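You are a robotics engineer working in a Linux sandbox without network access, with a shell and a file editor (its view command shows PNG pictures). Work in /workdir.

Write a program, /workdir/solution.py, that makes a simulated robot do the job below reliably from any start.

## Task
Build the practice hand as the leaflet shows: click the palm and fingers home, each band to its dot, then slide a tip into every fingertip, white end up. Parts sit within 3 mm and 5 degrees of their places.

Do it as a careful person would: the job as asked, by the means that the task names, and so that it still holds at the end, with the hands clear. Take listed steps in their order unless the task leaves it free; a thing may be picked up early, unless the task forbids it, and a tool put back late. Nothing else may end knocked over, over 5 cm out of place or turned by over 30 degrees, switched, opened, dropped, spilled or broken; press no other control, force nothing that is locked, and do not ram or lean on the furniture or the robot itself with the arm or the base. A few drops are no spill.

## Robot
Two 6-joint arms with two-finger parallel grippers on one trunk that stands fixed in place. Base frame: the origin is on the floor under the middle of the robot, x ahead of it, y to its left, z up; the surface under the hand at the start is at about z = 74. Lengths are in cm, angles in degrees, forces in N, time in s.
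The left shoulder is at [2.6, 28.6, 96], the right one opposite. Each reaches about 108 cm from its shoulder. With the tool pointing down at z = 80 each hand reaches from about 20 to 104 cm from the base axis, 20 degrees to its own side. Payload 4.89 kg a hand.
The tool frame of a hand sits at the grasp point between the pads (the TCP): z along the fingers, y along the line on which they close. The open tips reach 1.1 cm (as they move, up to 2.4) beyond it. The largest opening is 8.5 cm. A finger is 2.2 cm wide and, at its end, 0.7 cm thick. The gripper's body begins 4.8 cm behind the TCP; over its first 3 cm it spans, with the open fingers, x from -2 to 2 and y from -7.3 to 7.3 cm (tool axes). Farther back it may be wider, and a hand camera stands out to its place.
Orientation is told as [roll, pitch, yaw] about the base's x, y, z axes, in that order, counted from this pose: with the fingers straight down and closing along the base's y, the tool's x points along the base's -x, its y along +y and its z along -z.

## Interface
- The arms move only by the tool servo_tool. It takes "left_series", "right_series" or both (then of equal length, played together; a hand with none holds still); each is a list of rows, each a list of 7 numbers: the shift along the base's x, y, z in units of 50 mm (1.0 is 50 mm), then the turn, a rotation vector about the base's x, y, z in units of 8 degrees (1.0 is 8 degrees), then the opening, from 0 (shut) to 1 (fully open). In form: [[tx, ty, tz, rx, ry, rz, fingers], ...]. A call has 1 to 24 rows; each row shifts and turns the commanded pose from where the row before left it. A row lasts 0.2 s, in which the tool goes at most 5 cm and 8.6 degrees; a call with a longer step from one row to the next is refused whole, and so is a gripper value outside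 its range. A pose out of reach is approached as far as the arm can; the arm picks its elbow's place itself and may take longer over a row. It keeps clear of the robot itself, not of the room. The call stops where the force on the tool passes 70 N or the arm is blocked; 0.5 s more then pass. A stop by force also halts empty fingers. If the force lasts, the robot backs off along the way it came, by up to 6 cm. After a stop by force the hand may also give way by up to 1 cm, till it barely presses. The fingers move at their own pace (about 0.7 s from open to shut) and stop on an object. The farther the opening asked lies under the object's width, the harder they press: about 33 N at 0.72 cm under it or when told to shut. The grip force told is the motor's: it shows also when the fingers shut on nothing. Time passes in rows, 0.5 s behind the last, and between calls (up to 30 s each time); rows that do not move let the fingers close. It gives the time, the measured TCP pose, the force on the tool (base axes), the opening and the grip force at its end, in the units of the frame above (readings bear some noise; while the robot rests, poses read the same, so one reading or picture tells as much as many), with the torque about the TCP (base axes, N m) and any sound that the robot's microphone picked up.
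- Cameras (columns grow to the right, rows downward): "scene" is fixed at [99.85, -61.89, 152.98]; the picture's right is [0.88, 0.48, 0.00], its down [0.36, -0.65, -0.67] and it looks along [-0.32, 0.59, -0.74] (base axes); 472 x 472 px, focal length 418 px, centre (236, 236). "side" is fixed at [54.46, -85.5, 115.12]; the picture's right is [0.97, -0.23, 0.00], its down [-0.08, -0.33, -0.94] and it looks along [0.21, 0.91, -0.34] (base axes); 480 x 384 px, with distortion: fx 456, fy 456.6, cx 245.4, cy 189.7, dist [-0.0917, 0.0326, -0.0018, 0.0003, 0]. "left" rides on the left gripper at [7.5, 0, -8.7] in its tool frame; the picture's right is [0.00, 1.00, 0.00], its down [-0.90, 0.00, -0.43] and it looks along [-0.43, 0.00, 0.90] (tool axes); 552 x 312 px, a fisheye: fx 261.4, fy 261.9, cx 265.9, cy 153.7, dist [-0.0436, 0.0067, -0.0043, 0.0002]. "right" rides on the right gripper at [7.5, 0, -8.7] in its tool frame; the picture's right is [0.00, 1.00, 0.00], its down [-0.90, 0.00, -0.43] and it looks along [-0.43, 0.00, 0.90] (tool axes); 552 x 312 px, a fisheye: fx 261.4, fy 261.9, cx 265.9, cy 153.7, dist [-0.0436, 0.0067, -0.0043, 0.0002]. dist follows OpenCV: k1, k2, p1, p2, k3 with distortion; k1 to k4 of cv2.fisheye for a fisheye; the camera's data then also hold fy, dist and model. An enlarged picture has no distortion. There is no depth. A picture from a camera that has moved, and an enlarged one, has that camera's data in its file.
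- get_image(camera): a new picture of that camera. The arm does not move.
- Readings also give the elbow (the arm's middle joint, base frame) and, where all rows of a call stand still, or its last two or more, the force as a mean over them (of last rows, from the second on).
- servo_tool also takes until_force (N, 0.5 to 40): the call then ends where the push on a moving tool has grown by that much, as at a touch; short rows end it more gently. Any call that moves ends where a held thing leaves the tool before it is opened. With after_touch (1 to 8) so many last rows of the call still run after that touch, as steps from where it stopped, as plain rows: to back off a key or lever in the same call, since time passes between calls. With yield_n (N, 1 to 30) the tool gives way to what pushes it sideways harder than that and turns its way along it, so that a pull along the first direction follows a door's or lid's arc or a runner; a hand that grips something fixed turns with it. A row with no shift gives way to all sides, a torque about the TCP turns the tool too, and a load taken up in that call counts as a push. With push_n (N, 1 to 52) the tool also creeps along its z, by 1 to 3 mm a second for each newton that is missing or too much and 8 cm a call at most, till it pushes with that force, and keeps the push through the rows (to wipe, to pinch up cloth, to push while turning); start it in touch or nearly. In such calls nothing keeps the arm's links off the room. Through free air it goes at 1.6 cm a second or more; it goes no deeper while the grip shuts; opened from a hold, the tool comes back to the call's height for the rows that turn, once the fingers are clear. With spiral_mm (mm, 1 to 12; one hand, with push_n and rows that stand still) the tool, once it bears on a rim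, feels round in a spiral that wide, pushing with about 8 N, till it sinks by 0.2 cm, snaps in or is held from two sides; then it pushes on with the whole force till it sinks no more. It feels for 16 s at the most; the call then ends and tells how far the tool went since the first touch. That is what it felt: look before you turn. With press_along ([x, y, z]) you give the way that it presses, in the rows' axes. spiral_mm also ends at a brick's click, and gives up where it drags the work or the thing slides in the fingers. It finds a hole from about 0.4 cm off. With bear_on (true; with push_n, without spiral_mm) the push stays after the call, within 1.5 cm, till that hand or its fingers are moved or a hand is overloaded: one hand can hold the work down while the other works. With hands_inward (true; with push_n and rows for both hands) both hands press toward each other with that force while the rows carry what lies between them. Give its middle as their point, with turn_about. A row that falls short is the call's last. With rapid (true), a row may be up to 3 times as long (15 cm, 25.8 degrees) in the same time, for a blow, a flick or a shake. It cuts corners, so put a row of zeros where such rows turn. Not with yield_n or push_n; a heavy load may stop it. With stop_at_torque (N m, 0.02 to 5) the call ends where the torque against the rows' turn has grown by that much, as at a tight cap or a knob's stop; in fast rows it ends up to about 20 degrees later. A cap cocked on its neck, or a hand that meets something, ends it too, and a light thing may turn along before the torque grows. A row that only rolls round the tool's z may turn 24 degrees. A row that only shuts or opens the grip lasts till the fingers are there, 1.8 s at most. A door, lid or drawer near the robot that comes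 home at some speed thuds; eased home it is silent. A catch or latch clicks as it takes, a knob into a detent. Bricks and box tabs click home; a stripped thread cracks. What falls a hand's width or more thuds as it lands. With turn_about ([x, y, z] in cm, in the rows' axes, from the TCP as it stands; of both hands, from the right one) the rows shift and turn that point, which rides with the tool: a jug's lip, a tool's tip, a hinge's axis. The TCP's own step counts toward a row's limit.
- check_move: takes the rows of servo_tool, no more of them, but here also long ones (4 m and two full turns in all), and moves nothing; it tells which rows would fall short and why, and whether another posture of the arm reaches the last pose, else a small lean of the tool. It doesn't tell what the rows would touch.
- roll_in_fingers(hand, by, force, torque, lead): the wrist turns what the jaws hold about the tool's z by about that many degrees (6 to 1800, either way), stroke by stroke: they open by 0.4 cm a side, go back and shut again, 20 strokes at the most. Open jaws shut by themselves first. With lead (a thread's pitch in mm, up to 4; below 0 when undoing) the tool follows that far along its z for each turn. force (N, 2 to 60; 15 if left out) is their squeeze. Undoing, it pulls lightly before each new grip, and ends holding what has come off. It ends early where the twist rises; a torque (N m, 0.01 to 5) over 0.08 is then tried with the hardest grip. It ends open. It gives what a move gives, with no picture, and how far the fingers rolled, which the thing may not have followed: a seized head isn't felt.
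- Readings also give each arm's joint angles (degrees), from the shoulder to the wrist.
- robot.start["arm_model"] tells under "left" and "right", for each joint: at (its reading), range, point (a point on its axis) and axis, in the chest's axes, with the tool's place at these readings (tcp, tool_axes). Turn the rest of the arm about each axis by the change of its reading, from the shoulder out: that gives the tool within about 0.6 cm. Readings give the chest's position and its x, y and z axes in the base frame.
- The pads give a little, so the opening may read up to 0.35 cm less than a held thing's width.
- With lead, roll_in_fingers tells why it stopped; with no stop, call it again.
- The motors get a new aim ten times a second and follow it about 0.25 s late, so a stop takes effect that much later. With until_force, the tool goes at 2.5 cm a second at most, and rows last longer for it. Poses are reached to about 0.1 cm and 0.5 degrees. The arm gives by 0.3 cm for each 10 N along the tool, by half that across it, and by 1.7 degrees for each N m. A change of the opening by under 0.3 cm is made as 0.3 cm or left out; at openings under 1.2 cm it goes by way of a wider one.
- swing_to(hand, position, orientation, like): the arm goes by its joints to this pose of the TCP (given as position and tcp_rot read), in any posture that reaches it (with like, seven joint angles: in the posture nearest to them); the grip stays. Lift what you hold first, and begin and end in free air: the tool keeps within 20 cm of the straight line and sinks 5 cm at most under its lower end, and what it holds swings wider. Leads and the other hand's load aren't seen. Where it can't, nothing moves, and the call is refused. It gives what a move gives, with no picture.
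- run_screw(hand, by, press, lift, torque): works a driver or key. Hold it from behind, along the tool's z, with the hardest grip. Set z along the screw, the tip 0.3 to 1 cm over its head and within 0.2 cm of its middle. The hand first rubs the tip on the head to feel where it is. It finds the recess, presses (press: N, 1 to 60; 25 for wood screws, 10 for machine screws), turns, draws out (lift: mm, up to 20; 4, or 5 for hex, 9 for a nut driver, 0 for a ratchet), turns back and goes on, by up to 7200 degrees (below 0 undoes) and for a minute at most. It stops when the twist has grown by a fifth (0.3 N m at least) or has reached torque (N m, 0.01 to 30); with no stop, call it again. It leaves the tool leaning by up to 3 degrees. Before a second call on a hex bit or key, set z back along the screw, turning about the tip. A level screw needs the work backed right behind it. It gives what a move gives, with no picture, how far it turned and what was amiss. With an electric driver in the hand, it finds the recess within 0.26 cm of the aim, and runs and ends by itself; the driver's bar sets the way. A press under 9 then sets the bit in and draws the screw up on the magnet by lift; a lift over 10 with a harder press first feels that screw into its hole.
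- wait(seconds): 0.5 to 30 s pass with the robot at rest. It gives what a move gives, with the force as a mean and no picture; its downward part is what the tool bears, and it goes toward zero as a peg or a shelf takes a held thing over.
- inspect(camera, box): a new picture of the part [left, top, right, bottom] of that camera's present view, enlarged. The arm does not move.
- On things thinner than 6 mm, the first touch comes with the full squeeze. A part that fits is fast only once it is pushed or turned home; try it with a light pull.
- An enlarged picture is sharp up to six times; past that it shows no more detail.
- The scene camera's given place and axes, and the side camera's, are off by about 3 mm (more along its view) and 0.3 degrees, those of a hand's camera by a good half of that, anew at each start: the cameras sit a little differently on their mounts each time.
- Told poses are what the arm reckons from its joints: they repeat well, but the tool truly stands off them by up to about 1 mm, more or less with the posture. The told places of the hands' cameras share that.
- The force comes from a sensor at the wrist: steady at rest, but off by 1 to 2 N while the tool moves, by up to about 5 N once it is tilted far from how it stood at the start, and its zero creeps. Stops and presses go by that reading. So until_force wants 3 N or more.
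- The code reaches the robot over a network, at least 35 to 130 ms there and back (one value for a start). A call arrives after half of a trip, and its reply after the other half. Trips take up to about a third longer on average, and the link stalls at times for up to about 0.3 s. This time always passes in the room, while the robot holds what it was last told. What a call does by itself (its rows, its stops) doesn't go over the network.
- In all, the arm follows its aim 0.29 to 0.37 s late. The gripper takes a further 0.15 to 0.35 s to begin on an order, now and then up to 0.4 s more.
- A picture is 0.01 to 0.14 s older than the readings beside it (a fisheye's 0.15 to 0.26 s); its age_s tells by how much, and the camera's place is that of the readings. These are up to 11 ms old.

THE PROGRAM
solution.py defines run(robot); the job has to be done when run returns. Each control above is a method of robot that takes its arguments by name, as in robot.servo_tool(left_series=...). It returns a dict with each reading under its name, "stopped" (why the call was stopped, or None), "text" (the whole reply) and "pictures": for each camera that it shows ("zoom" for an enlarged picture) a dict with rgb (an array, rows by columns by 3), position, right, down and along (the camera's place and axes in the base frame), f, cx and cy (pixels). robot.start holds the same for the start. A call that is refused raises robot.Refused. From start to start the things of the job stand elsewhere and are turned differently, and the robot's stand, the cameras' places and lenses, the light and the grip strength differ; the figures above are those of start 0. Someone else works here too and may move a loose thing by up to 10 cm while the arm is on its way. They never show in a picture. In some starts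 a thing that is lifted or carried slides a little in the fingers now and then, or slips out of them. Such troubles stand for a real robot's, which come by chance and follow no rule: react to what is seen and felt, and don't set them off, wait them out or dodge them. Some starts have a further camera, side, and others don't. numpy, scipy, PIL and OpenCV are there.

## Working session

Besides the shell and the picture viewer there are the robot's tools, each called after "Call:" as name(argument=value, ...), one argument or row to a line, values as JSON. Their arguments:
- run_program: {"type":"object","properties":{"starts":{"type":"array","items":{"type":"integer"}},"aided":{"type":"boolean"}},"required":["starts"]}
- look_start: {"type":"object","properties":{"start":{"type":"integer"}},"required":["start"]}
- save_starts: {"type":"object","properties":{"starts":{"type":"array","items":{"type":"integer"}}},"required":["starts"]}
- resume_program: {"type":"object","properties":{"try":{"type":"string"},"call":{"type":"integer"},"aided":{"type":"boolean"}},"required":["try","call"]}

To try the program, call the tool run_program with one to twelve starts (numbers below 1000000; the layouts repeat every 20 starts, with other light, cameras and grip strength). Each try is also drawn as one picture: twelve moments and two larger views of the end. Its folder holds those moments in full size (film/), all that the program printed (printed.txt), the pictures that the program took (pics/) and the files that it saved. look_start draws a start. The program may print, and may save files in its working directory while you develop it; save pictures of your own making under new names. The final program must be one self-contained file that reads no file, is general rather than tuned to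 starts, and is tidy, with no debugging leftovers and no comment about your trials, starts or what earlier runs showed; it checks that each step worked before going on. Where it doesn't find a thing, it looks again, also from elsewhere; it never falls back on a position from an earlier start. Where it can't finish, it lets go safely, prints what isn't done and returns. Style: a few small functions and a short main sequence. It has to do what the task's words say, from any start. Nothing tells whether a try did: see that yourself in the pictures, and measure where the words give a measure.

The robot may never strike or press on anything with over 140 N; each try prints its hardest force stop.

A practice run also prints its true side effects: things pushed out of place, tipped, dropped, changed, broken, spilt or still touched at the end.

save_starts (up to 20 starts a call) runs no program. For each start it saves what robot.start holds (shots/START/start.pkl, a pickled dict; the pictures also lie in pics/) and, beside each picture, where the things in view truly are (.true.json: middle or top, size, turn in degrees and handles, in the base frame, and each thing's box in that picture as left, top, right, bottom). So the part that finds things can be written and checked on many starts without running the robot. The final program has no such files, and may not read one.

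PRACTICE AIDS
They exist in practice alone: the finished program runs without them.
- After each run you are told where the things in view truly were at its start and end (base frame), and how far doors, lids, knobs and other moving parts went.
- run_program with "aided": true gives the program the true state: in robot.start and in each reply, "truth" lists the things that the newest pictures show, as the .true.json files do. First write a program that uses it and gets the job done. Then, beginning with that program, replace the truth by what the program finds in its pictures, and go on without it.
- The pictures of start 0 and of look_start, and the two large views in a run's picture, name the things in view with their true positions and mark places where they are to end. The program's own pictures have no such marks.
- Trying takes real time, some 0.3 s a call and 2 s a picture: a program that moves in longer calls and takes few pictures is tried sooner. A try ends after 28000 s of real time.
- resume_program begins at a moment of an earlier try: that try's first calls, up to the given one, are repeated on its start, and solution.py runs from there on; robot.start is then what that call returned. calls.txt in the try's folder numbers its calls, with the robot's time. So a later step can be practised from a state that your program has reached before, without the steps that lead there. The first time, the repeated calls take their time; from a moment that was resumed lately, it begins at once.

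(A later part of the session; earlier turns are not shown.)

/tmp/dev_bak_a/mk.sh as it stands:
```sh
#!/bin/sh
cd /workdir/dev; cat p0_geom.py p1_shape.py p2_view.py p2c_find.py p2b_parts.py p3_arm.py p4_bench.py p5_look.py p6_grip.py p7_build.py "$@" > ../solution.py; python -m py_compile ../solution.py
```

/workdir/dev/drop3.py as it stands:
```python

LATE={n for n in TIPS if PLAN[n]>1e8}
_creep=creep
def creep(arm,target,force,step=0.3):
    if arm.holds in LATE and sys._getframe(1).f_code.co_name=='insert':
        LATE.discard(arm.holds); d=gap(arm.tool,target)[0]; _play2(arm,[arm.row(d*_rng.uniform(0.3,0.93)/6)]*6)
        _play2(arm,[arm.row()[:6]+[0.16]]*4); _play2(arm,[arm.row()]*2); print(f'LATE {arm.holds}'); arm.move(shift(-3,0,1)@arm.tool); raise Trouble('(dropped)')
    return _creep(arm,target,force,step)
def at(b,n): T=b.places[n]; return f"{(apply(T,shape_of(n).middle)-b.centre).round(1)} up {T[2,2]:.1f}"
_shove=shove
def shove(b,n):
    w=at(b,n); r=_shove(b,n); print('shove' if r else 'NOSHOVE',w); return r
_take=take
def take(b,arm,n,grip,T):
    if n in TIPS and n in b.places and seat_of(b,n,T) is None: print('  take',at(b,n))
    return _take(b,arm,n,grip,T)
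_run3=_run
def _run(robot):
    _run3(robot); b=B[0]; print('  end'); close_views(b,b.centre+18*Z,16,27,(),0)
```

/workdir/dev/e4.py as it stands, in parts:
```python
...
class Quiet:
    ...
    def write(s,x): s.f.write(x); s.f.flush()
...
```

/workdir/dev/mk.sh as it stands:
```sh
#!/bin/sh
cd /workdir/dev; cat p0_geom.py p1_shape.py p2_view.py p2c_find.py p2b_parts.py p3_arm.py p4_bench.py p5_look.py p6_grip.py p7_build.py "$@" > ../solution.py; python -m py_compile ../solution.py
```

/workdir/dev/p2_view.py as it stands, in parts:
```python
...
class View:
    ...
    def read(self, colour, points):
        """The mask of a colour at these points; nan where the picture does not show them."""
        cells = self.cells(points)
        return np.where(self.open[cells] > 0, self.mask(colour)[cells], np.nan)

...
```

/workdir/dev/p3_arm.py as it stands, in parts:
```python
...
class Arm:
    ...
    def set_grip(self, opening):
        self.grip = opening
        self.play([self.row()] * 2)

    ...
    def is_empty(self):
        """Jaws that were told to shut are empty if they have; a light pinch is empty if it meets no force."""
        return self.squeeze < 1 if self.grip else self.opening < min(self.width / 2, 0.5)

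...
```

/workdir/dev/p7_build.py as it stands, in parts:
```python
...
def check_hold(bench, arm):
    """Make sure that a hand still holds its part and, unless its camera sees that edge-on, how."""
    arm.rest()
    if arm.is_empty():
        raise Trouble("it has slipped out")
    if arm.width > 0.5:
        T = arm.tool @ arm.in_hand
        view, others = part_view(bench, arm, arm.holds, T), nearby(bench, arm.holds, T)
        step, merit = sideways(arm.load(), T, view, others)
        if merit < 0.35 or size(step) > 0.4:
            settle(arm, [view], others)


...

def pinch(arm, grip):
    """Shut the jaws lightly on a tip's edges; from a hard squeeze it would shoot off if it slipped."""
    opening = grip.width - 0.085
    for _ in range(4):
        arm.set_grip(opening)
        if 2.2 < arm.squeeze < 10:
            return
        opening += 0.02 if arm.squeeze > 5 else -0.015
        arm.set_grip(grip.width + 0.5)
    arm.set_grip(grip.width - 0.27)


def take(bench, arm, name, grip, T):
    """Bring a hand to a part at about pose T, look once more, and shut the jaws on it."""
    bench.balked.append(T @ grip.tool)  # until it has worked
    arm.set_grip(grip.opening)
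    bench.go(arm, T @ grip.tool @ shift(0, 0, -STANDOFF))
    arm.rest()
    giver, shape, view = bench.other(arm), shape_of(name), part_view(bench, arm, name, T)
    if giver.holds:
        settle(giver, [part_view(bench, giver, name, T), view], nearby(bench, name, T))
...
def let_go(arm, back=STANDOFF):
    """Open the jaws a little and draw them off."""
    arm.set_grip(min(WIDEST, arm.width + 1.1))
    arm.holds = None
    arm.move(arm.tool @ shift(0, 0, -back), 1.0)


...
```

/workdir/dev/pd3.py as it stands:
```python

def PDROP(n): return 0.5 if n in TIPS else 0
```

```bash
cd /workdir/dev; cat p6_grip.py p4_bench.py
```

```text
# ---------------------------------------------------------------- grips

Grip = collections.namedtuple("Grip", "tool width opening cost builds")  # tool: its pose in the part's frame
STANDOFF = 5.0  # how far from its grip an open hand looks at a part
AHEAD = 6.0  # how far before its place a held part is looked at


def grip_family(frames, width, depths, builds, tilts=(0,), slides=(0,), margins=(1.4, 0.7)):
    """Grips round frames, each frame with its cost: z is the way in, y the way that the jaws close."""
    grips, ways = [], itertools.product(frames, depths, tilts, slides, margins, (0, 180))
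    for (frame, cost), depth, tilt, slide, margin, flip in ways:
        tool = frame @ turn(Y, tilt) @ shift(slide, 0, depth - pad_reach(width)) @ turn(Z, flip)
        cost += 0.25 * abs(depths[0] - depth) + 0.004 * abs(tilt) + 0.1 * abs(slide) + 0.1 * (margins[0] - margin)
        grips.append(Grip(tool, width, min(WIDEST, width + margin), cost, builds))
    return grips


def above(z, y=0.0):
    return shift(0, y, z) @ turn(Z, 90) @ DOWN


def beside(z, roll):
    return shift(0, 0, z) @ turn(Z, roll) @ turn(Y, 90)


def cuff_grips():
    rims = [(beside(1.1, roll) @ turn(Z, 90), 0) for roll in range(0, 360, 90)]
    grips = grip_family(rims, 2.2, (-0.5, -1.0), False)
    for builds, frame in [(True, above(1.1)), (False, above(1.1) @ turn(X, 180))]:
        grips += grip_family([(frame, 0)], 4.6, (0.75, 0.4, 0.1), builds, (0, 20, -20), (0, 0.5, -0.5))
        grips += grip_family([(frame @ turn(Z, 90), 0.2)], 6.0, (0.75, 0.4, 0.1), builds, (0, 20, -20))
    return grips


def palm_grips():
    top = [(above(7.6, y), 0.1 * abs(y - 0.3)) for y in (0.3, -1.2, 1.8)]
    wrist = [(beside(z, side + roll), 0.008 * abs(roll) + 0.5 * (0.1 - z))
             for side in (0, 180) for roll in range(-30, 31, 10) for z in (0.1, -0.2)]
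    return (grip_family(top, 2.9, (1.0,), True, (0, 20, -20), margins=(1.7, 1.0))
            + grip_family(wrist, 5.25, (1.0, 0.6, 0.3), False, (0, 20, -20), margins=(1.2, 0.6)))


def finger_grips(length, radius):
    top, rolls = above(length - BED_LENGTH), range(0, 360, 10)
    shaft = [(beside(z, roll), 0.05 * (z - 1.2)) for roll in rolls for z in (1.2, 0.42 * length)]
    grips = grip_family([(top, 0)], 1.94 * radius, (1.7, 1.2), True, (0, 12, -12), (0, 0.3, -0.3))
    grips += grip_family([(top @ turn(Z, roll), 0.3) for roll in range(30, 180, 30)], 1.94 * radius, (1.7,), False)
    grips += grip_family(shaft, 2.04 * radius, (0.7, 0.45, 0.25), False, (0, 25, -25))
    grips += grip_family([(shift(0, 0, -0.7) @ turn(Z, 90), 0.2)], PEG_KEY[2], (0.45,), False, margins=(1.4,))
    if length + 1.4 < WIDEST - 1:
        ends = [(beside(length / 2 - 0.7, roll) @ turn(Z, 90), 0) for roll in rolls]
        grips += grip_family(ends, length + 1.37, (0.65,), False, slides=(0, 0.4, -0.4, 0.7, -0.7), margins=(1.4,))
    return grips


def tip_grips():
    edges, faces = [(beside(1.0, side), 0) for side in (0, 180)], [(beside(0.6, side), 0.1) for side in (90, 270)]
    # lying flat, a tip is caught only by the corners of leaning pads; level pads ride up over it
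    corners = [(beside(z, side) @ turn(Y, lean) @ shift(np.copysign(1.1, lean), 0, 0),
                0.2 + 0.004 * abs(lean) + 0.1 * abs(z - 1.2))
               for z in (0.6, 1.2, 1.8) for side in (0, 180) for lean in (20, -20, 35, -35)]
    return (grip_family([(above(4.0), 0)], 0.17, (1.1, 0.8), True, (0, 10, -10, 20, -20), (0, 0.35, -0.35), (1.15,))
            + grip_family([(turn(Z, 90), 0.3)], 0.17, (0.8,), False, (0, 10, -10), margins=(1.15,))
            + grip_family(edges, 1.1, (0.9,), False, margins=(1.2,))
            + grip_family(faces, 0.17, (0.25,), False, (0, 15, -15), margins=(1.15,))
            + grip_family(corners, 1.1, (0.3,), False, margins=(1.1, 0.5)))


@functools.cache
def grips_of(name):
    """The grips that fit on a part. Those from above, by its front and back, can build it in."""
    grips = (cuff_grips() if name == "cuff" else palm_grips() if name == "palm"
             else finger_grips(*FINGERS[name][1:]) if name in FINGERS else tip_grips())
    skin = shape_of(name).skin
    return [g for g in grips if box_gap(hand_boxes(g.opening), g.tool, skin) > 0.12
            and box_gap(hand_boxes(g.width), g.tool, skin) > -0.16]


def goal_of(bench, name):
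    """Where a part belongs, the name of what it goes onto, and how deep it goes."""
    if name in ("cuff", "palm"):
        base, offset, depth = ("stand", (0, 0, 1.6), 4.6) if name == "cuff" else ("stand", (0, 0, 3.8), 2.4)
    elif name in FINGERS:
        base, offset, depth = "palm", SOCKETS[name], 1.4
    else:
        base = bench.built.get(name) or next(finger for finger in TIP_ORDER if finger not in bench.built.values())
        offset, depth = (NAIL_BED - SLOT_WIDTH / 2, 0, FINGERS[base][1] - BED_LENGTH - SLOT_DEPTH), SLOT_DEPTH
    return bench.places[base] @ shift(offset), base, depth


def mouth_of(bench, name):
    """A point just over the place where a part begins to go in."""
    goal, _, depth = goal_of(bench, name)
    return apply(goal, [0, 0, 0.6 + (0 if name in FINGERS else depth)])


def build_merit(bench, arm, name, tool, width, points, spare=1.0):
    """How well a hand can set a part in its place, given its pose in the part's frame; 0 if not at all.
    A plan asks for some spare room and reach, since the part never sits just as planned."""
    goal, _, depth = goal_of(bench, name)
    low, high, front = (goal @ shift(x, 0, z) @ tool for x, z in [(0, 0), (0, depth + 0.6), (-AHEAD, depth + 1.5)])
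    room = min(bench.room(hand_boxes(min(WIDEST, width + 1.1), width), T, points) for T in (low, high))
    if (room <= 0.1 * spare or angle(tool[:3, 2], -Z) > 45
            or not all(bench.reaches(arm, shift(spare, 0, spare) @ T) for T in (high, front))):
        return 0.0
    seen = visible(mouth_of(bench, name)[None], high @ arm.mount, nearby(bench, name, goal))[0]
    return min(room, 0.5) + 0.3 * seen + 0.1 * bench.reaches(arm, shift(0, 0, STANDOFF + 1) @ low)


def hands_apart(one, other):
    """How far two hands on the same part stay from each other; below 0 if the arms cannot bring them together so."""
    if not 60 < angle(one.tool[:3, 2], other.tool[:3, 2]) < 140:
        return -1.0
    points = apply(one.tool, box_points(hand_boxes(one.opening, one.width), 5).reshape(-1, 3))
    return box_gap(hand_boxes(other.opening, other.width), other.tool, points)


def ranked_grips(bench, arm, name, rooms):
    """An arm's grips on a part, given the room round each, with their merits: over 2 if the arm can build the part in
    with it, about 1 if the other hand can take over for that. The best come first."""
    grips, points = grips_of(name), bench.obstacles(but=[name])
    takeovers = [g for g in grips if g.builds and build_merit(bench, bench.other(arm), name, g.tool, g.width, points)]
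    fitting = [(min(room, 0.5) - g.cost, g) for g, room in zip(grips, rooms) if room > 0.1]
    ranked, passable = [], 0
    for merit, g in sorted(fitting, key=lambda r: -r[0]):
        building = g.builds and build_merit(bench, arm, name, g.tool, g.width, points)
        if building:
            merit += 2 + building
        elif passable < 30 and any(hands_apart(g, other) > 0.3 for other in takeovers):
            merit, passable = merit + 0.8, passable + 1
        ranked.append((merit, g))
    return sorted(ranked, key=lambda r: -r[0])


def is_worth_trying(bench, T):
    """Whether a hand at a pose comes steeply enough from above, and has not failed there before."""
    return angle(T[:3, 2], -Z) < 50 and not any(
        size(T[:3, 3] - old[:3, 3]) < 0.35 and abs(T[:3, :3].T @ old[:3, :3]).trace() > 2.97 for old in bench.balked)


def best_pick(bench, name, graze=0.0):
    """The merit, arm and grip of the best way to pick a part up; the hand may graze what is round it by so much."""
    T, points = bench.places[name], bench.obstacles(but=[name])
    points = points[np.linalg.norm(points - T[:3, 3], axis=1) < 32]
    raised = shift(0, 0, 0.5 * (name in TIPS and angle(T[:3, 2], Z) > 60)) @ T
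    rooms = [min(bench.room(hand_boxes(g.opening, g.width), raised @ g.tool @ shift(0, 0, -back), points)
                 for back in (0, 2.5)) + graze
             if is_worth_trying(bench, T @ g.tool) else -1 for g in grips_of(name)]
    choices = [(-9, None, None)]
    for arm in (bench.left, bench.right):
        crossing = max(0, arm.outward * (bench.centre[1] - T[1, 3]))
        usable = ((merit, g) for merit, g in ranked_grips(bench, arm, name, rooms)[:200]
                  if all(bench.reaches(arm, T @ g.tool @ shift(0, 0, -back)) for back in (0, STANDOFF))
                  and bench.apart(arm, T @ g.tool, bench.other(arm).parking))
        for merit, g in itertools.islice(usable, 12):
            strain = 0.003 * angle((T @ g.tool)[:3, 2], -Z) + 0.0005 * abs(arm.posture(T @ g.tool)[5]) + 0.02 * crossing
            choices.append((merit - strain, arm, g))
    return max(choices, key=lambda c: c[0])


def ways_out(bench, skin, points, lengths):
    """Level steps that would bring a part (points on it) into the open and nearer to the middle, the best first."""
    walls, scored = KDTree(points[points[:, 2] > skin[:, 2].min() + 0.4]), []
    for bearing in range(0, 360, 15):
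        way = turn(Z, bearing)[:3, 0]
        crowding = [np.mean(np.maximum(1 - walls.query(skin[::3] + k * way)[0] / 3.5, 0) ** 2) for k in range(7)]
        for length in lengths:
            x, y, _ = skin.mean(0) + length * way - bench.centre
            if x > TABLE_FRONT + 4:
                cost = crowding[length] + 2 * max(crowding[:length + 1]) + 0.003 * (2 * length + np.hypot(x + 12, y))
                scored.append((-cost, length * way))
    return best_of(scored, 50)


def is_lying_tip(bench, name):
    return name in TIPS and abs(bench.places[name][2, 2]) < 0.7


def shut_hand(point, bearing, lean):
    """The pose of a shut hand, leaning so, whose pads have their lowest edge at a point."""
    return shift(point) @ turn(Z, bearing) @ turn(Y, lean) @ DOWN @ shift(1.1 * (lean > 0), 0, -pad_reach(0))


def drags(place, steps, free):
    """Free poses of the shut hand on top of a lying tip, each with a step."""
    top, along = apply(place, 2 * Z) + (0.1 + 0.45 * abs(place[2, 1])) * Z, place[:3, 2]
    for across in (0, 0.4, -0.4):
        poses = [shut_hand(top + across * unit(np.cross(Z, along)) + off * along, bearing, lean)
                 for lean in (0, 30, 45, 60) for off in (0, 1, -1) for bearing in range(0, 360, 15)]
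        yield from ((T, step) for step, T in itertools.product(steps, filter(free, poses)))


def pushes(skin, radius, steps):
    """Poses of the shut hand behind a part (points on it), each with a step: low down, or else at its highest point."""
    boxes, middle = hand_boxes(0), skin.mean(0)
    spots = middle - 0.5 * (middle[2] - skin[:, 2].min()) * Z, skin[skin[:, 2].argmax()] - 0.6 * Z
    for spot, step, lean, aside, yaw in itertools.product(spots, steps, (0, 30, 45), (0, 1, -1), range(0, 360, 30)):
        T = shut_hand(spot + aside * radius / 4 * np.cross(Z, unit(step)), heading(step) + yaw, lean)
        while box_gap(boxes, T, skin) < 0.3:
            T = shift(-0.4 * unit(step)) @ T
        if box_gap(boxes[[0, 4]], shift(step / 2) @ T, skin) <= 0:  # the pads get to it
            yield T, step


def shoves(bench, name):
    """Ways (arm, pose of the shut hand, step) to shove a part into the open, the best first."""
    place, shape, points = bench.places[name], shape_of(name), bench.obstacles(but=[name])
    skin, drag = apply(place, shape.skin), is_lying_tip(bench, name)
    points = points[np.linalg.norm(points - skin[0], axis=1) < 35]

    def free(T):
        return bench.room(hand_boxes(0), T, points) > (0.05 if drag else 0.15)

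    arms = (bench.left, bench.right) if skin[:, 1].mean() > bench.centre[1] - 8 else (bench.right, bench.left)
    steps = ways_out(bench, skin, points, (1, 2) if drag else (2, 4, 6))
    for T, step in drags(place, steps, free) if drag else pushes(skin, shape.radius, steps):
        stops = [shift(step) @ T, shift(step / 2) @ T, T, shift(0, 0, 3) @ T]
        if all(map(free, stops)):
            yield from ((arm, T, step) for arm in arms if all(bench.reaches(arm, stop) for stop in stops)
                        and bench.apart(arm, T, bench.other(arm).parking))


# ---------------------------------------------------------------- the bench: what stands where, and moving among it

BERTH = 2.5  # how far a travelling hand stays from things
WALL_SIDE, WALL_BACK, TABLE_FRONT = 59.5, 55.5, -23.0  # from the stand
LEAFLET = np.mgrid[0:12:2, -26:26:2, 0:28:2].reshape(3, -1).T @ [X, Y, Z + X / 4]  # the space that it may take up


class Bench:
    """Both arms and the things on the table."""

    def __init__(self, robot):
        self.left, self.right = Arm(robot, "left"), Arm(robot, "right")
        self.places = {}  # the poses of the things that are known and not in a hand
        self.built = {}  # the parts that are in place, each with the name of what it sits on
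        self.balked = []  # the poses at which a hand has failed to take a part
        self.depth = 18.0  # how far behind the stand the leaflet begins at the earliest

    @property
    def centre(self):
        return self.places["stand"][:3, 3]

    def other(self, arm):
        return self.right if arm is self.left else self.left

    def obstacles(self, arm=None, but=()):
        """Points on all known things; for an arm, also on the other hand."""
        points = [apply(T, shape_of(name).skin) for name, T in self.places.items() if name not in but]
        points.append(LEAFLET + self.centre + self.depth * X if "stand" in self.places else np.zeros((0, 3)))
        if arm:
            points.append(apply(self.other(arm).tool, box_points(self.other(arm).boxes(), 7).reshape(-1, 3)))
        return np.concatenate(points)

    def room(self, boxes, T, points):
        """How far boxes at pose T stay from the points, the table and the walls."""
        corners = apply(T, box_points(boxes)).reshape(-1, 3)
        walls = (self.centre[:2] + [WALL_BACK, WALL_SIDE] - corners[:, :2]).min() if "stand" in self.places else 5
        return min(box_gap(boxes, T, points), corners[:, 2].min() - TABLE, walls)

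    def reaches(self, arm, T, slack=0):
        """Whether an arm can take a pose with its wrist off the wall, the table and the things."""
        joints = arm.posture(T, slack)
        if joints is None:
            return False
        wrist = arm.chain(joints)[1][3:5]
        height = wrist[:, 2].min() - TABLE
        if height < 12 or "stand" in self.places and wrist[:, 1].max() > self.centre[1] + WALL_SIDE - 6.2:
            return False
        return height > 35 or np.linalg.norm(self.obstacles()[::5, None] - wrist, axis=2).min(initial=99) > 9

    def apart(self, arm, T, other_tool=None):
        """Whether an arm at a pose stays clear of the other arm."""
        other = self.other(arm)
        own, joints = arm.posture(T), other.joints if other_tool is None else other.posture(other_tool)
        return np.linalg.norm(arm.spine(own)[:, None] - other.spine(joints), axis=2).min() > 18

    def route(self, arm, target, pace):
        """The legs of a way to a pose: up, across and down, as high as the things in between ask. Where the arm cannot
        reach so high, the way begins or ends nearer to the robot."""
        boxes, points = arm.boxes(), self.obstacles(arm)
        out, into = (min(0.5, self.room(boxes, T, points)) for T in (arm.tool, target))
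        wanted = np.array([out, out, BERTH, into, into])
        needed = np.minimum([out, out, min(out, into), into, into], 0.3)
        best = -np.inf, None
        for backs, rise in itertools.product(itertools.product((0, 8), repeat=2), range(0, 36, 3)):
            height = min(arm.tool[2, 3], target[2, 3]) + rise
            first, last = ([T, shift(-back, 0, 0) @ T, shift(-back, 0, max(0, height - T[2, 3])) @ T]
                           for T, back in zip((arm.tool, target), backs))
            if all(np.allclose(T, stops[0]) or self.reaches(arm, T, slack)
                   for stops, slack in [(first, SLACK), (last, 0)] for T in stops[1:]):
                stops = first + last[::-1]
                legs = [[] if np.allclose(a, b) else arm.line(a, b, pace / 2, True) for a, b in zip(stops, stops[1:])]
                rooms = np.array([min((self.room(boxes, T, points) for T in leg), default=BERTH) for leg in legs])
                if (rooms > needed - 0.15).all() and (rooms - wanted).min() > best[0] + 0.1:
                    best = (rooms - wanted).min(), legs
            if best[0] > -0.15:
                break
        if best[1] is None:
            raise Trouble(f"the {arm.side} hand has no free way")
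        return best[1]

    def go(self, arm, target):
        """Take a hand to a pose, round what is in the way."""
        legs = self.route(arm, target, 2.5 if arm.holds else 4.0)
        way = [T for leg in legs if leg for T in [*leg[1:-1:2], leg[-1], leg[-1]]][:-1]
        stopped = way and arm.follow(way)
        step, spin = gap(arm.tool, target)
        if stopped or size(step) > 1 or size(spin) > 4:
            raise Trouble(f"the {arm.side} hand did not get to its place ({stopped or 'it fell short'})")

    def park(self, arm):
        """Take a hand off to its own side; with a part in it, it stays over the table."""
        place = shift(self.centre + [-8, 20 * arm.outward, 24]) @ DOWN if arm.holds else arm.parking
        if size(gap(arm.tool, place)[0]) > 3:
            self.go(arm, place)

    def view(self, arm, point, width):
        """A picture from where a hand is."""
        picture = arm.picture(point, width)
        hands = np.concatenate([apply(a.tool, box_points(hand_boxes(a.opening)[:9])) for a in (self.left, self.right)])
        eye = np.array(picture["position"])
        blinds = [box for box in hands if size(box.mean(0) - eye) < size(point - eye) + 2]
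        return View(picture, shift(arm.bias) @ camera_pose(picture) @ arm.lens_error, arm.cast).without(blinds)

    def aim(self, arm, point, distance, wish, others=(), used=()):
        """Let a hand's camera see a point from the nearest new direction (bearing, lean) to a wish that it can take."""
        directions = [d for d in itertools.product(range(-150, 151, 15), (8, 14, 25, 35, 45, 55, 65))
                      if all(angle(sight(*d), sight(*old)) > 12 for old in used)]
        directions.sort(key=lambda d: angle(sight(*d), sight(*wish)) + 0.2 * abs(d[0] - wish[0]))
        points = self.obstacles(arm)
        for hiding, direction in itertools.product((others, ()), directions[:70]):
            T = arm.viewpoint(point, *direction, distance)
            if (visible(point + np.outer([-0.6, 0, 0.6], Y), T @ arm.mount, hiding).all() and self.reaches(arm, T)
                    and self.apart(arm, T) and self.room(arm.boxes(), T, points) > 2):
                self.go(arm, T)
                arm.rest()
                return direction
        return None

    def look(self, arm, point, width, distance, wishes, others=()):
        """A picture for each wished direction that a hand can come near to."""
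        views, used = [], []
        for wish in wishes:
            direction = self.aim(arm, point, distance, wish, others, used)
            if direction:
                views.append(self.view(arm, point, width))
                used.append(direction)
        if not views:
            raise Trouble(f"the {arm.side} hand cannot look there")
        return views
```

```bash
cd /workdir/dev; python - <<'E'
s=open('p7_build.py').read()
a=s.index('def pinch(arm, grip):'); b=s.index('def take(bench')
s=s[:a]+'''def pinch(arm, grip):
    """Shut the jaws lightly on a tip's edges; from a hard squeeze it would shoot off if it slipped."""
    opening = grip.width - 0.095
    for _ in range(6):
        arm.set_grip(opening)
        if 2.2 < arm.squeeze < 7:
            return
        opening += 0.02 if arm.squeeze > 5 else -0.015
        arm.set_grip(grip.width + 0.5)


'''+s[b:]
s=s.replace('''            if arm.is_empty():
                arm.holds = None
            elif regrip:''','''            if arm.is_empty():
                let_go(arm, 0)
            elif regrip:''')
open('p7_build.py','w').write(s)
E
grep -n "def let_go" -A6 p7_build.py; cat dbg.py e4.py
```

```text
129:def let_go(arm, back=STANDOFF):
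130-    """Open the jaws a little and draw them off."""
131-    arm.set_grip(min(WIDEST, arm.width + 1.1))
132-    arm.holds = None
133-    arm.move(arm.tool @ shift(0, 0, -back), 1.0)
134-
135-


# ================================================================ development hooks
import pickle, time as _time, traceback
np.set_printoptions(precision=2, suppress=True, linewidth=170)
def rpy(T): return Rotation.from_matrix(T[:3,:3]).as_euler('xyz',degrees=True)
def draw(items, v, name, others=()):
    im = v.image[..., ::-1].clip(0,255).astype(np.uint8).copy(); im[v.open==0]=im[v.open==0]//2+60
    for shape,T in items:
        for p in v.project(outline(shape, T, v, others, False)[0]): cv2.circle(im, tuple(np.round(p * 16).astype(int)), 9, (255, 255, 0), -1, cv2.LINE_AA, 4)
    cv2.imwrite(name+'.jpg',im)
TN={'palm':'practice palm','cuff':'gold wrist cuff','thumb':'practice thumb','stand':'hand stand'}
import sys
CNT=[0]; B=[]
_init=Bench.__init__
def init(self,robot): _init(self,robot); B.append(self)
Bench.__init__=init
_recognise=recognise; _play=Arm.play; _note=Arm.note
def tag(): return '/'.join(f.name for f in traceback.extract_stack() if f.name in('pick','lift','take','check_hold','hand_over','measure','insert','click_home','check_built','recover','put_down','follow_stand','push','examine','survey','verify','seat','press','creep','find_stand','sideways','settle','shove'))
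def recognise(shape,starts,views,others=(),*a,**k):
    T,m=_recognise(shape,starts,views,others,*a,**k); t=tag()
    if T is not None and not('survey' in t or 'find_stand' in t or 'calibrate' in t):
        CNT[0]+=1; d=gap(starts[0]@shift(shape.middle),T@shift(shape.middle))
        print(f'[{CNT[0]}] {t} merit {m:.2f} moved {d[0]} {d[1]}',[a.opening for a in (B[0].left,B[0].right) if a.holds])
        if 'examine' not in t:
            nm={id(v.corners):k for k,v in SHAPES.items()}
            pickle.dump(dict(tag=t,name=nm[id(shape.corners)],squash=(shape.edges,shape.triangles),starts=starts,T=T,merit=m,others=[(nm[id(a.corners)],b) for a,b in others],tools={a.side:(a.tool,a.opening) for a in (B[0].left,B[0].right)},views=[dict(v.__dict__,masks={},image=v.image.round().astype(np.uint8)) for v in views]),open(f'v{CNT[0]:03d}.pkl','wb'))
            for i,v in enumerate(views): draw([(shape,T)],v,f'v{CNT[0]:03d}_{i}',others)
    return T,m
def play(self,rows,**o):
    before=self.tool; r=_play(self,rows,**o)
    if o or r or (not np.any(np.array(rows)[:,:6]) and self.grip==0):
        x=self.reply['text']; extra=' | '.join(l for l in x.split('\n') if not l.startswith(('left_','right_','chest','time','left joints','right joints')))
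        print(f"  t{self.reply['time']:.0f} {tag()} {self.side} {len(rows)} {o} went {gap(before,self.tool)[0]} at {self.tool[:3,3]} F {self.force} open {self.opening} {self.reply[self.side+'_gripper_force']} {extra[:200].replace('the force on the tool changed by as much as was asked; the commanded pose now lies on the row','FORCE')}")
    return r
Arm.play=play

def _tinit(self,*a):
    Exception.__init__(self,*a); b=B[0] if B else None
    if b: pickle.dump(dict(depth=b.depth,places=b.places,built=b.built,arms={x.side:{k:v for k,v in x.__dict__.items() if k not in('robot','lens','reply','set_grip')} for x in (b.left,b.right)}),open(f'state{CNT[0]:03d}.pkl','wb'))
Trouble.__init__=_tinit
_install=install; _run=run
def install(b,n): print('=====',n); return _install(b,n)
class Quiet:
    def __init__(s): s.f=open('log.txt','w')
    def write(s,x): s.f.write(x); s.f.flush()
    def flush(s): pass
def run(robot):
    out=sys.stdout; sys.stdout=Quiet()
    try: _run(robot)
    except Exception: traceback.print_exc(file=sys.stdout)
    sys.stdout=out; L=open('log.txt').read().split('\n')
    print(' | '.join(l[:110] for l in L if l and not l.startswith(('[',' ','=')))[:900], '| built',len(B[0].built))
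```

```bash
cd /workdir/dev; ./mk.sh; awk 'length>120' p[0-7]*.py; cp ../solution.py clean_v7.py; mkdir -p bak7; cp p[0-7]*.py bak7/; ./mk.sh dbg.py e4.py pd3.py drop.py drop3.py
```

```text
(no output)
```

Call:
run_program(
  starts=[102,105,109,113,118],
)

```text
start 102: the program ran to its end; ended at 1975 s after 1030 calls; force stops 0; side effects: none; picture: runs/071_start102/film.png
truly, at the start (base frame, cm): hand stand middle [58.3, 9.0, 77.1], turned -90.0 degrees; gold wrist cuff middle [56.6, 46.7, 75.9], turned -61.0 degrees; long french tip middle [53.1, -9.5, 77.0], turned -111.0 degrees; long french tip middle [51.3, -14.2, 77.0], turned -111.0 degrees; long french tip middle [49.7, -18.9, 77.0], turned -111.0 degrees; long french tip middle [47.9, -23.6, 77.0], turned -111.0 degrees; long french tip middle [46.0, -28.2, 77.0], turned -111.0 degrees; practice palm middle [64.6, 31.8, 76.5], turned 7.0 degrees; practice thumb middle [47.0, 39.2, 75.8], turned 92.0 degrees; index finger middle [50.7, 28.8, 79.4], turned -88.0 degrees; middle finger middle [50.5, 33.8, 79.8], turned -88.0 degrees; ring finger middle [50.0, 48.8, 79.5], turned -88.0 degrees; little finger middle [50.3, 38.8, 78.7], turned -88.0 degrees; right practice hand parts board middle [49.6, -18.9, 75.1], turned -111.0 degrees; left practice hand parts board middle [55.8, 39.0, 75.3], turned -88.0 degrees; practice hand leaflet middle [93.6, 19.7, 87.3], turned -101.0 degrees
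truly, at the end (base frame, cm): hand stand middle [58.3, 9.0, 77.1], turned -90.0 degrees; gold wrist cuff middle [58.3, 9.0, 76.7], turned -90.0 degrees; long french tip middle [58.0, 10.1, 95.5], turned -90.0 degrees; long french tip middle [58.0, 5.7, 93.3], turned -89.0 degrees; long french tip middle [58.0, 12.3, 94.7], turned -89.0 degrees; long french tip middle [58.0, 7.9, 94.9], turned -89.0 degrees; long french tip middle [58.1, 14.8, 88.5], turned -90.0 degrees; practice palm middle [58.3, 10.3, 82.7], turned -90.0 degrees; practice thumb middle [58.3, 14.8, 85.2], turned -90.0 degrees; index finger middle [58.3, 12.3, 90.6], turned -91.0 degrees; middle finger middle [58.3, 10.1, 91.0], turned -90.0 degrees; ring finger middle [58.3, 7.9, 90.7], turned -90.0 degrees; little finger middle [58.3, 5.7, 89.9], turned -90.0 degrees; right practice hand parts board middle [49.4, -18.8, 75.1], turned -111.0 degrees
cuff: the left hand did not get to its place (stopped in row | LATE tip 2 | DROP tip 3 [51. -1. 96.] | tip 4: the left hand did not get to its place (stopped in ro | shove [ -3.2 -15.1   0.1] up 0.0 | DROP tip 4 [47.  7. 93.] | tip 4: the left hand did not get to its place (stopped in ro | tip 5: it is no longer where it was+ | built 12

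start 105: the program ran to its end; ended at 2575 s after 1290 calls; force stops 0; side effects: none; picture: runs/071_start105/film.png
truly, at the start (base frame, cm): hand stand middle [78.3, 9.0, 77.1], turned -90.0 degrees; gold wrist cuff middle [81.9, 50.9, 75.9], turned -26.0 degrees; long french tip middle [72.0, -9.8, 77.0], turned -70.0 degrees; long french tip middle [73.7, -14.5, 77.0], turned -70.0 degrees; long french tip middle [75.6, -19.1, 77.0], turned -70.0 degrees; long french tip middle [77.3, -23.8, 77.0], turned -70.0 degrees; long french tip middle [78.9, -28.5, 77.0], turned -70.0 degrees; practice palm middle [75.8, 28.9, 76.5], turned -91.0 degrees; practice thumb middle [58.2, 32.8, 75.0], turned 28.0 degrees; index finger middle [68.8, 28.2, 79.4], turned -90.0 degrees; middle finger middle [68.8, 33.2, 79.8], turned -90.0 degrees; ring finger middle [68.8, 48.2, 79.5], turned -90.0 degrees; little finger middle [68.8, 38.2, 78.7], turned -90.0 degrees; right practice hand parts board middle [75.5, -19.2, 75.1], turned -70.0 degrees; left practice hand parts board middle [74.3, 38.2, 75.3], turned -90.0 degrees
truly, at the end (base frame, cm): hand stand middle [78.3, 9.0, 77.1], turned -90.0 degrees; gold wrist cuff middle [78.3, 9.0, 76.7], turned -90.0 degrees; long french tip middle [78.0, 8.0, 94.9], turned 89.0 degrees; long french tip middle [78.0, 5.7, 93.3], turned -91.0 degrees; long french tip middle [78.0, 12.3, 94.7], turned 89.0 degrees; long french tip middle [78.0, 10.2, 95.5], turned -90.0 degrees; long french tip middle [78.0, 14.8, 88.5], turned -91.0 degrees; practice palm middle [78.3, 10.3, 82.7], turned -90.0 degrees; practice thumb middle [78.3, 14.8, 85.2], turned -90.0 degrees; index finger middle [78.3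, 12.3, 90.6], turned -90.0 degrees; middle finger middle [78.3, 10.1, 91.0], turned -90.0 degrees; ring finger middle [78.3, 7.9, 90.7], turned -90.0 degrees; little finger middle [78.3, 5.7, 89.9], turned -90.0 degrees; right practice hand parts board middle [75.7, -19.1, 75.1], turned -69.0 degrees; practice hand leaflet middle [113.2, 4.2, 87.3], turned -104.0 degrees
DROP tip 3 [72. -9. 93.] | DROP tip 3 [72. 15. 94.] | tip 3: no hand gets a good grip on it | LATE tip 1 | LATE tip 4 | tip 4: it has slipped out | shove [-3.5 -7.6  0.1] up 0.0 | tip 2: it has slipped out | DROP tip 2 [71. -0. 99.] | LATE tip 5 | built 12

start 109: the program ran to its end; ended at 3276 s after 1627 calls; force stops 0; side effects: hand tip2 on the floor; picture: runs/071_start109/film.png
truly, at the start (base frame, cm): hand stand middle [73.3, 4.0, 77.1], turned -90.0 degrees; gold wrist cuff middle [77.9, 33.9, 75.9], turned 36.0 degrees; long french tip middle [68.5, -16.2, 77.0], turned -91.0 degrees; long french tip middle [68.4, -21.2, 77.0], turned -91.0 degrees; long french tip middle [68.5, -26.2, 77.0], turned -91.0 degrees; long french tip middle [68.4, -31.2, 77.0], turned -91.0 degrees; long french tip middle [68.2, -36.2, 77.0], turned -91.0 degrees; practice palm middle [75.4, 23.7, 76.5], turned 16.0 degrees; practice thumb middle [59.8, 37.4, 75.8], turned 97.0 degrees; index finger middle [63.5, 23.2, 79.4], turned -87.0 degrees; middle finger middle [63.3, 28.1, 79.8], turned -87.0 degrees; ring finger middle [62.7, 43.1, 79.5], turned -87.0 degrees; little finger middle [63.1, 33.1, 78.7], turned -87.0 degrees; left practice hand parts board middle [68.6, 33.4, 75.3], turned -87.0 degrees; right practice hand parts board middle [68.4, -26.2, 75.1], turned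 -91.0 degrees
truly, at the end (base frame, cm): hand stand middle [73.3, 4.0, 77.1], turned -90.0 degrees; gold wrist cuff middle [73.3, 4.0, 76.7], turned -90.0 degrees; long french tip middle [73.0, 0.7, 93.3], turned -90.0 degrees; long french tip middle [73.0, 7.3, 94.7], turned -90.0 degrees; long french tip middle [58.3, 7.7, 0.5], turned -55.0 degrees; long french tip middle [73.0, 2.9, 94.9], turned 89.0 degrees; long french tip middle [73.0, 9.8, 88.5], turned 90.0 degrees; practice palm middle [73.3, 5.3, 82.7], turned -90.0 degrees; practice thumb middle [73.3, 9.8, 85.2], turned -90.0 degrees; index finger middle [73.3, 7.3, 90.6], turned -89.0 degrees; middle finger middle [73.3, 5.1, 91.0], turned -90.0 degrees; ring finger middle [73.3, 2.9, 90.7], turned -91.0 degrees; little finger middle [73.3, 0.7, 89.9], turned -90.0 degrees; right practice hand parts board middle [68.2, -26.2, 75.1], turned -91.0 degrees
palm: the left hand did not get to its place (stopped in row | DROP tip 5 [67. -3. 96.] | DROP tip 5 [67. 10. 94.] | LATE tip 3 | LATE tip 1 | tip 2: the left hand did not get to its place (stopped in ro | shove [-4.5 -2.6  1.8] up 0.0 | shove [-6.6 -3.8  0.2] up 0.0 | shove [-6.6 -3.8  0.1] up 0.0 | tip 2: no grip fits on it | shove [-6.6 -3.8  0.1] up 0.0++ | tip 2: no grip fits on it | DROP tip 2 [62.  4. 93.] | tip 4: it is not to be seen++ | FAIL tip 4 312 | built 12

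start 113: the program ran to its end; ended at 2788 s after 1384 calls; force stops 0; side effects: none; picture: runs/071_start113/film.png
truly, at the start (base frame, cm): hand stand middle [73.3, -1.0, 77.1], turned -90.0 degrees; gold wrist cuff middle [72.3, 44.0, 75.1], turned 2.0 degrees; long french tip middle [75.0, -21.0, 77.0], turned -102.0 degrees; long french tip middle [73.9, -25.9, 77.0], turned -102.0 degrees; long french tip middle [73.1, -30.8, 77.0], turned -102.0 degrees; long french tip middle [72.1, -35.7, 77.0], turned -102.0 degrees; long french tip middle [70.9, -40.6, 77.0], turned -102.0 degrees; practice palm middle [77.6, 25.4, 79.7], turned -26.0 degrees; practice thumb middle [60.1, 26.1, 75.8], turned -82.0 degrees; index finger middle [63.8, 18.2, 79.4], turned -90.0 degrees; middle finger middle [63.8, 23.2, 79.8], turned -90.0 degrees; ring finger middle [63.8, 38.2, 79.5], turned -90.0 degrees; little finger middle [63.8, 28.2, 78.7], turned -90.0 degrees; left practice hand parts board middle [69.3, 28.2, 75.3], turned -90.0 degrees; right practice hand parts board middle [73.0, -30.8, 75.1], turned -102.0 degrees
truly, at the end (base frame, cm): hand stand middle [73.3, -1.0, 77.1], turned -90.0 degrees; gold wrist cuff middle [73.3, -1.0, 76.7], turned -90.0 degrees; long french tip middle [73.0, -4.3, 93.3], turned -89.0 degrees; long french tip middle [73.0, 4.9, 88.5], turned -90.0 degrees; long french tip middle [73.0, 2.3, 94.7], turned 90.0 degrees; long french tip middle [73.0, 0.2, 95.5], turned -90.0 degrees; long french tip middle [72.9, -2.1, 94.9], turned 90.0 degrees; practice palm middle [73.3, 0.3, 82.7], turned -90.0 degrees; practice thumb middle [73.3, 4.8, 85.2], turned -90.0 degrees; index finger middle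 [73.3, 2.3, 90.6], turned -90.0 degrees; middle finger middle [73.3, 0.1, 91.0], turned -90.0 degrees; ring finger middle [73.3, -2.1, 90.7], turned -90.0 degrees; little finger middle [73.3, -4.3, 89.9], turned -90.0 degrees; right practice hand parts board middle [73.0, -30.8, 75.1], turned -102.0 degrees
LATE tip 2 | DROP tip 1 [67. -5. 99.] | DROP tip 1 [ 70. -21.  90.] | tip 1: it has slipped out+ | DROP tip 3 [62.  2. 87.] | tip 3: it has slipped out | tip 3: the other hand cannot take it | tip 3: it has slipped out | LATE tip 4 | tip 4: it has slipped out | tip 5: the left hand did not get to its place (stopped in ro | LATE tip 5 | shove [-4.3 -0.6  1.7] up 0.0 | shove [-6.8  0.6  0.1] up 0.0 | shove [-8.6  0.6  0.1] up 0.0 | tip 5: no grip fits on it | built 12

start 118: the program ran to its end; ended at 2876 s after 1470 calls; force stops 0; side effects: none; picture: runs/071_start118/film.png
truly, at the start (base frame, cm): hand stand middle [73.3, -1.0, 77.1], turned -90.0 degrees; gold wrist cuff middle [80.0, 38.5, 75.9], turned 110.0 degrees; long french tip middle [69.1, -20.4, 77.0], turned -85.0 degrees; long french tip middle [69.5, -25.3, 77.0], turned -85.0 degrees; long french tip middle [70.0, -30.3, 77.0], turned -85.0 degrees; long french tip middle [70.4, -35.3, 77.0], turned -85.0 degrees; long french tip middle [70.7, -40.3, 77.0], turned -85.0 degrees; practice palm middle [81.9, 23.9, 76.3], turned -100.0 degrees; practice thumb middle [61.0, 40.0, 75.8], turned 38.0 degrees; index finger middle [65.4, 17.7, 79.4], turned -88.0 degrees; middle finger middle [65.2, 22.7, 79.8], turned -88.0 degrees; ring finger middle [64.8, 37.7, 79.5], turned -88.0 degrees; little finger middle [65.1, 27.7, 78.7], turned -88.0 degrees; right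 practice hand parts board middle [69.9, -30.3, 75.1], turned -85.0 degrees; left practice hand parts board middle [70.6, 27.9, 75.3], turned -88.0 degrees
truly, at the end (base frame, cm): hand stand middle [73.3, -1.0, 77.1], turned -90.0 degrees; gold wrist cuff middle [73.3, -1.0, 76.7], turned -90.0 degrees; long french tip middle [73.0, 4.8, 88.5], turned -90.0 degrees; long french tip middle [73.0, -4.3, 93.3], turned -90.0 degrees; long french tip middle [73.0, 0.1, 95.5], turned 89.0 degrees; long french tip middle [73.0, 2.3, 94.7], turned -90.0 degrees; long french tip middle [73.0, -2.1, 94.9], turned -90.0 degrees; practice palm middle [73.3, 0.3, 82.7], turned -90.0 degrees; practice thumb middle [73.3, 4.8, 85.2], turned -90.0 degrees; index finger middle [73.3, 2.3, 90.6], turned -92.0 degrees; middle finger middle [73.3, 0.1, 91.0], turned -90.0 degrees; ring finger middle [73.3, -2.1, 90.7], turned -90.0 degrees; little finger middle [73.3, -4.3, 89.9], turned -90.0 degrees; right practice hand parts board middle [69.9, -30.3, 75.1], turned -85.0 degrees
DROP tip 2 [68. -3. 99.] | DROP tip 2 [ 69. -25.  96.] | DROP tip 2 [67.  2. 99.] | LATE tip 1 | shove [ -2.2 -21.5   1. ] up 0.0 | tip 3: it is no longer where it was | LATE tip 3 | tip 3: it is no longer where it was | shove [-5.8 -4.8  0.2] up 0.0 | tip 3: it is no longer where it was++ | DROP tip 4 [62.  2. 90.] | tip 5: it has slipped out | DROP tip 5 [63. -3. 91.] | DROP tip 5 [62.  2. 90.] | built 12
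```

```bash
cd /workdir; grep -n "DROP tip 2" -B14 -A16 runs/071_start109/log.txt | cut -c1-230; grep -n "thud" runs/071_start109/log.txt | cut -c1-230
```

```text
396-[261] pick/examine merit 0.28 moved [-0.26 -0.14 -0.05] [-2.29  2.71  0.89] []
397-[262] pick/examine merit 0.86 moved [-0.37 -0.24 -0.02] [ 3.21 -3.3   0.2 ] []
398-[263] pick/examine merit 0.85 moved [ 0.08 -0.07 -0.45] [  4.22  -2.69 -11.87] []
399-[264] pick/examine merit 0.85 moved [ 0. -0.  0.] [ 0.07 -0.08 -0.  ] []
400-  take [-8.2 -4.7  0.1] up 0.0
401-[265] pick/take/take/sideways merit 0.86 moved [0.01 0.03 0.01] [ 0.  0. -0.] []
402-  t2075 pick/take/take/creep/creep right 12 {'until_force': 5} went [ 0.81 -0.73 -3.11] at [65.89 -1.42 76.53] F [0.9 1.  0.2] open 2.24 0.3 stopped in row 12 (right hand): FORCE's line, as far along as the tool got
403-[266] pick/lift/check_hold/sideways merit 0.79 moved [ 0.03  0.1  -0.02] [-0. -0.  0.] [1.08]
404-[267] hand_over/check_hold/sideways merit 0.75 moved [0.12 0.12 0.06] [-0. -0.  0.] [1.08]
405-[268] hand_over/take/take/settle merit 0.77 moved [0.11 0.04 0.09] [-1.61 -0.61  0.27] [1.08]
406-[269] hand_over/take/take/settle merit 0.77 moved [0.11 0.04 0.09] [-1.61 -0.61  0.27] [1.08]
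407-[270] hand_over/take/take/sideways merit 0.70 moved [-0.01  0.03  0.03] [-0. -0. -0.] [1.08]
408-  t2109 hand_over/take/take/creep/creep left 12 {'until_force': 5} went [ 0.95 -2.02 -2.67] at [62.04  4.38 84.14] F [ 0.8  0.7 -0.7] open 1.29 0.0 
409-  t2111 hand_over/take/take left 2 {} went [-0.01  0.    0.01] at [62.03  4.38 84.15] F [ 0.9  1.2 -0.3] open 0.21 29.4 
410:DROP tip 2 [62.  4. 93.]
411-  t2126 insert left 2 {} went [-0.01 -0.01  0.04] at [61.98  4.39 93.13] F [ 0.4  0.8 -0.7] open 0.0 28.7 
412-tip 2: the left hand did not get to its place (dropped)
413-[271] recover/follow_stand merit 0.69 moved [-0.02 -0.01 -0.  ] [ 0.   -0.   -0.06] []
414-[272] recover/follow_stand merit 0.44 moved [ 0.03 -0.02  0.02] [ 0.    0.   -0.92] []
415-[273] pick/examine merit 0.85 moved [0.04 0.03 0.04] [ 0.71 -3.9   0.24] []
416-  take [ -5.9 -14.    0.1] up 0.0
417-[274] pick/take/take/sideways merit 0.88 moved [0.   0.05 0.06] [ 0.  0. -0.] []
418-  t2201 pick/take/take/creep/creep right 12 {'until_force': 5} went [ 0.09 -1.14 -3.09] at [ 67.47 -10.92  76.51] F [0.7 2.1 2.8] open 2.24 0.2 
419-[275] pick/lift/check_hold/sideways merit 0.84 moved [-0.02  0.    0.04] [-0.  0.  0.] [1.08]
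420-[276] hand_over/check_hold/sideways merit 0.80 moved [0.02 0.01 0.02] [-0. -0.  0.] [1.08]
421-[277] hand_over/take/take/settle merit 0.77 moved [0.02 0.02 0.02] [ 0.35 -1.43 -1.33] [1.08]
422-[278] hand_over/take/take/settle merit 0.77 moved [0.02 0.02 0.02] [ 0.35 -1.43 -1.33] [1.08]
423-[279] hand_over/take/take/sideways merit 0.69 moved [0.   0.01 0.02] [-0. -0. -0.] [1.08]
424-  t2243 hand_over/take/take/creep/creep left 12 {'until_force': 5} went [ 0.96 -1.88 -2.67] at [62.11  4.29 84.06] F [ 0.2  1.6 -0.6] open 1.29 0.2 
425-  t2244 hand_over/take/take left 2 {} went [ 0.    0.01 -0.01] at [62.11  4.3  84.05] F [ 0.3  1.5 -1.1] open 0.21 29.6 
426-[280] insert/measure/sideways merit 0.38 moved [ 0.05  0.04 -0.02] [0. 0. 0.] [0.21]
28:  t254 hand_over left 29 {} went [-0.84 -1.57  8.98] at [74.61 27.16 90.67] F [ 0.4  0.  -1.1] open 2.83 1.9 heard: thud | stopped in row 7 (left hand): the held thing left the tool; the commanded pose is now the measured one
269:  t1336 insert/creep right 4 {} went [-0.01  0.    0.01] at [70.47  0.36 98.13] F [-0.3  0.  -0.5] open 1.4 0.1 heard: thud
304:  t1497 insert/creep right 4 {} went [ 0.    0.01 -0.01] at [69.88  7.82 99.56] F [-0.3 -0.1 -0.5] open 1.4 0.0 heard: thud, thud
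341:  t1705 insert left 79 {} went [ 2.74 -0.74 12.84] at [64.9   3.53 96.9 ] F [ 0.3  0.9 -0.2] open 0.0 25.8 heard: thud | stopped in row 20 (left hand): the held thing left the tool; the commanded pose is now the measured one
```

```bash
cd /workdir/dev; ./mk.sh; cmp ../solution.py clean_v7.py && echo v7
```

```text
v7
```

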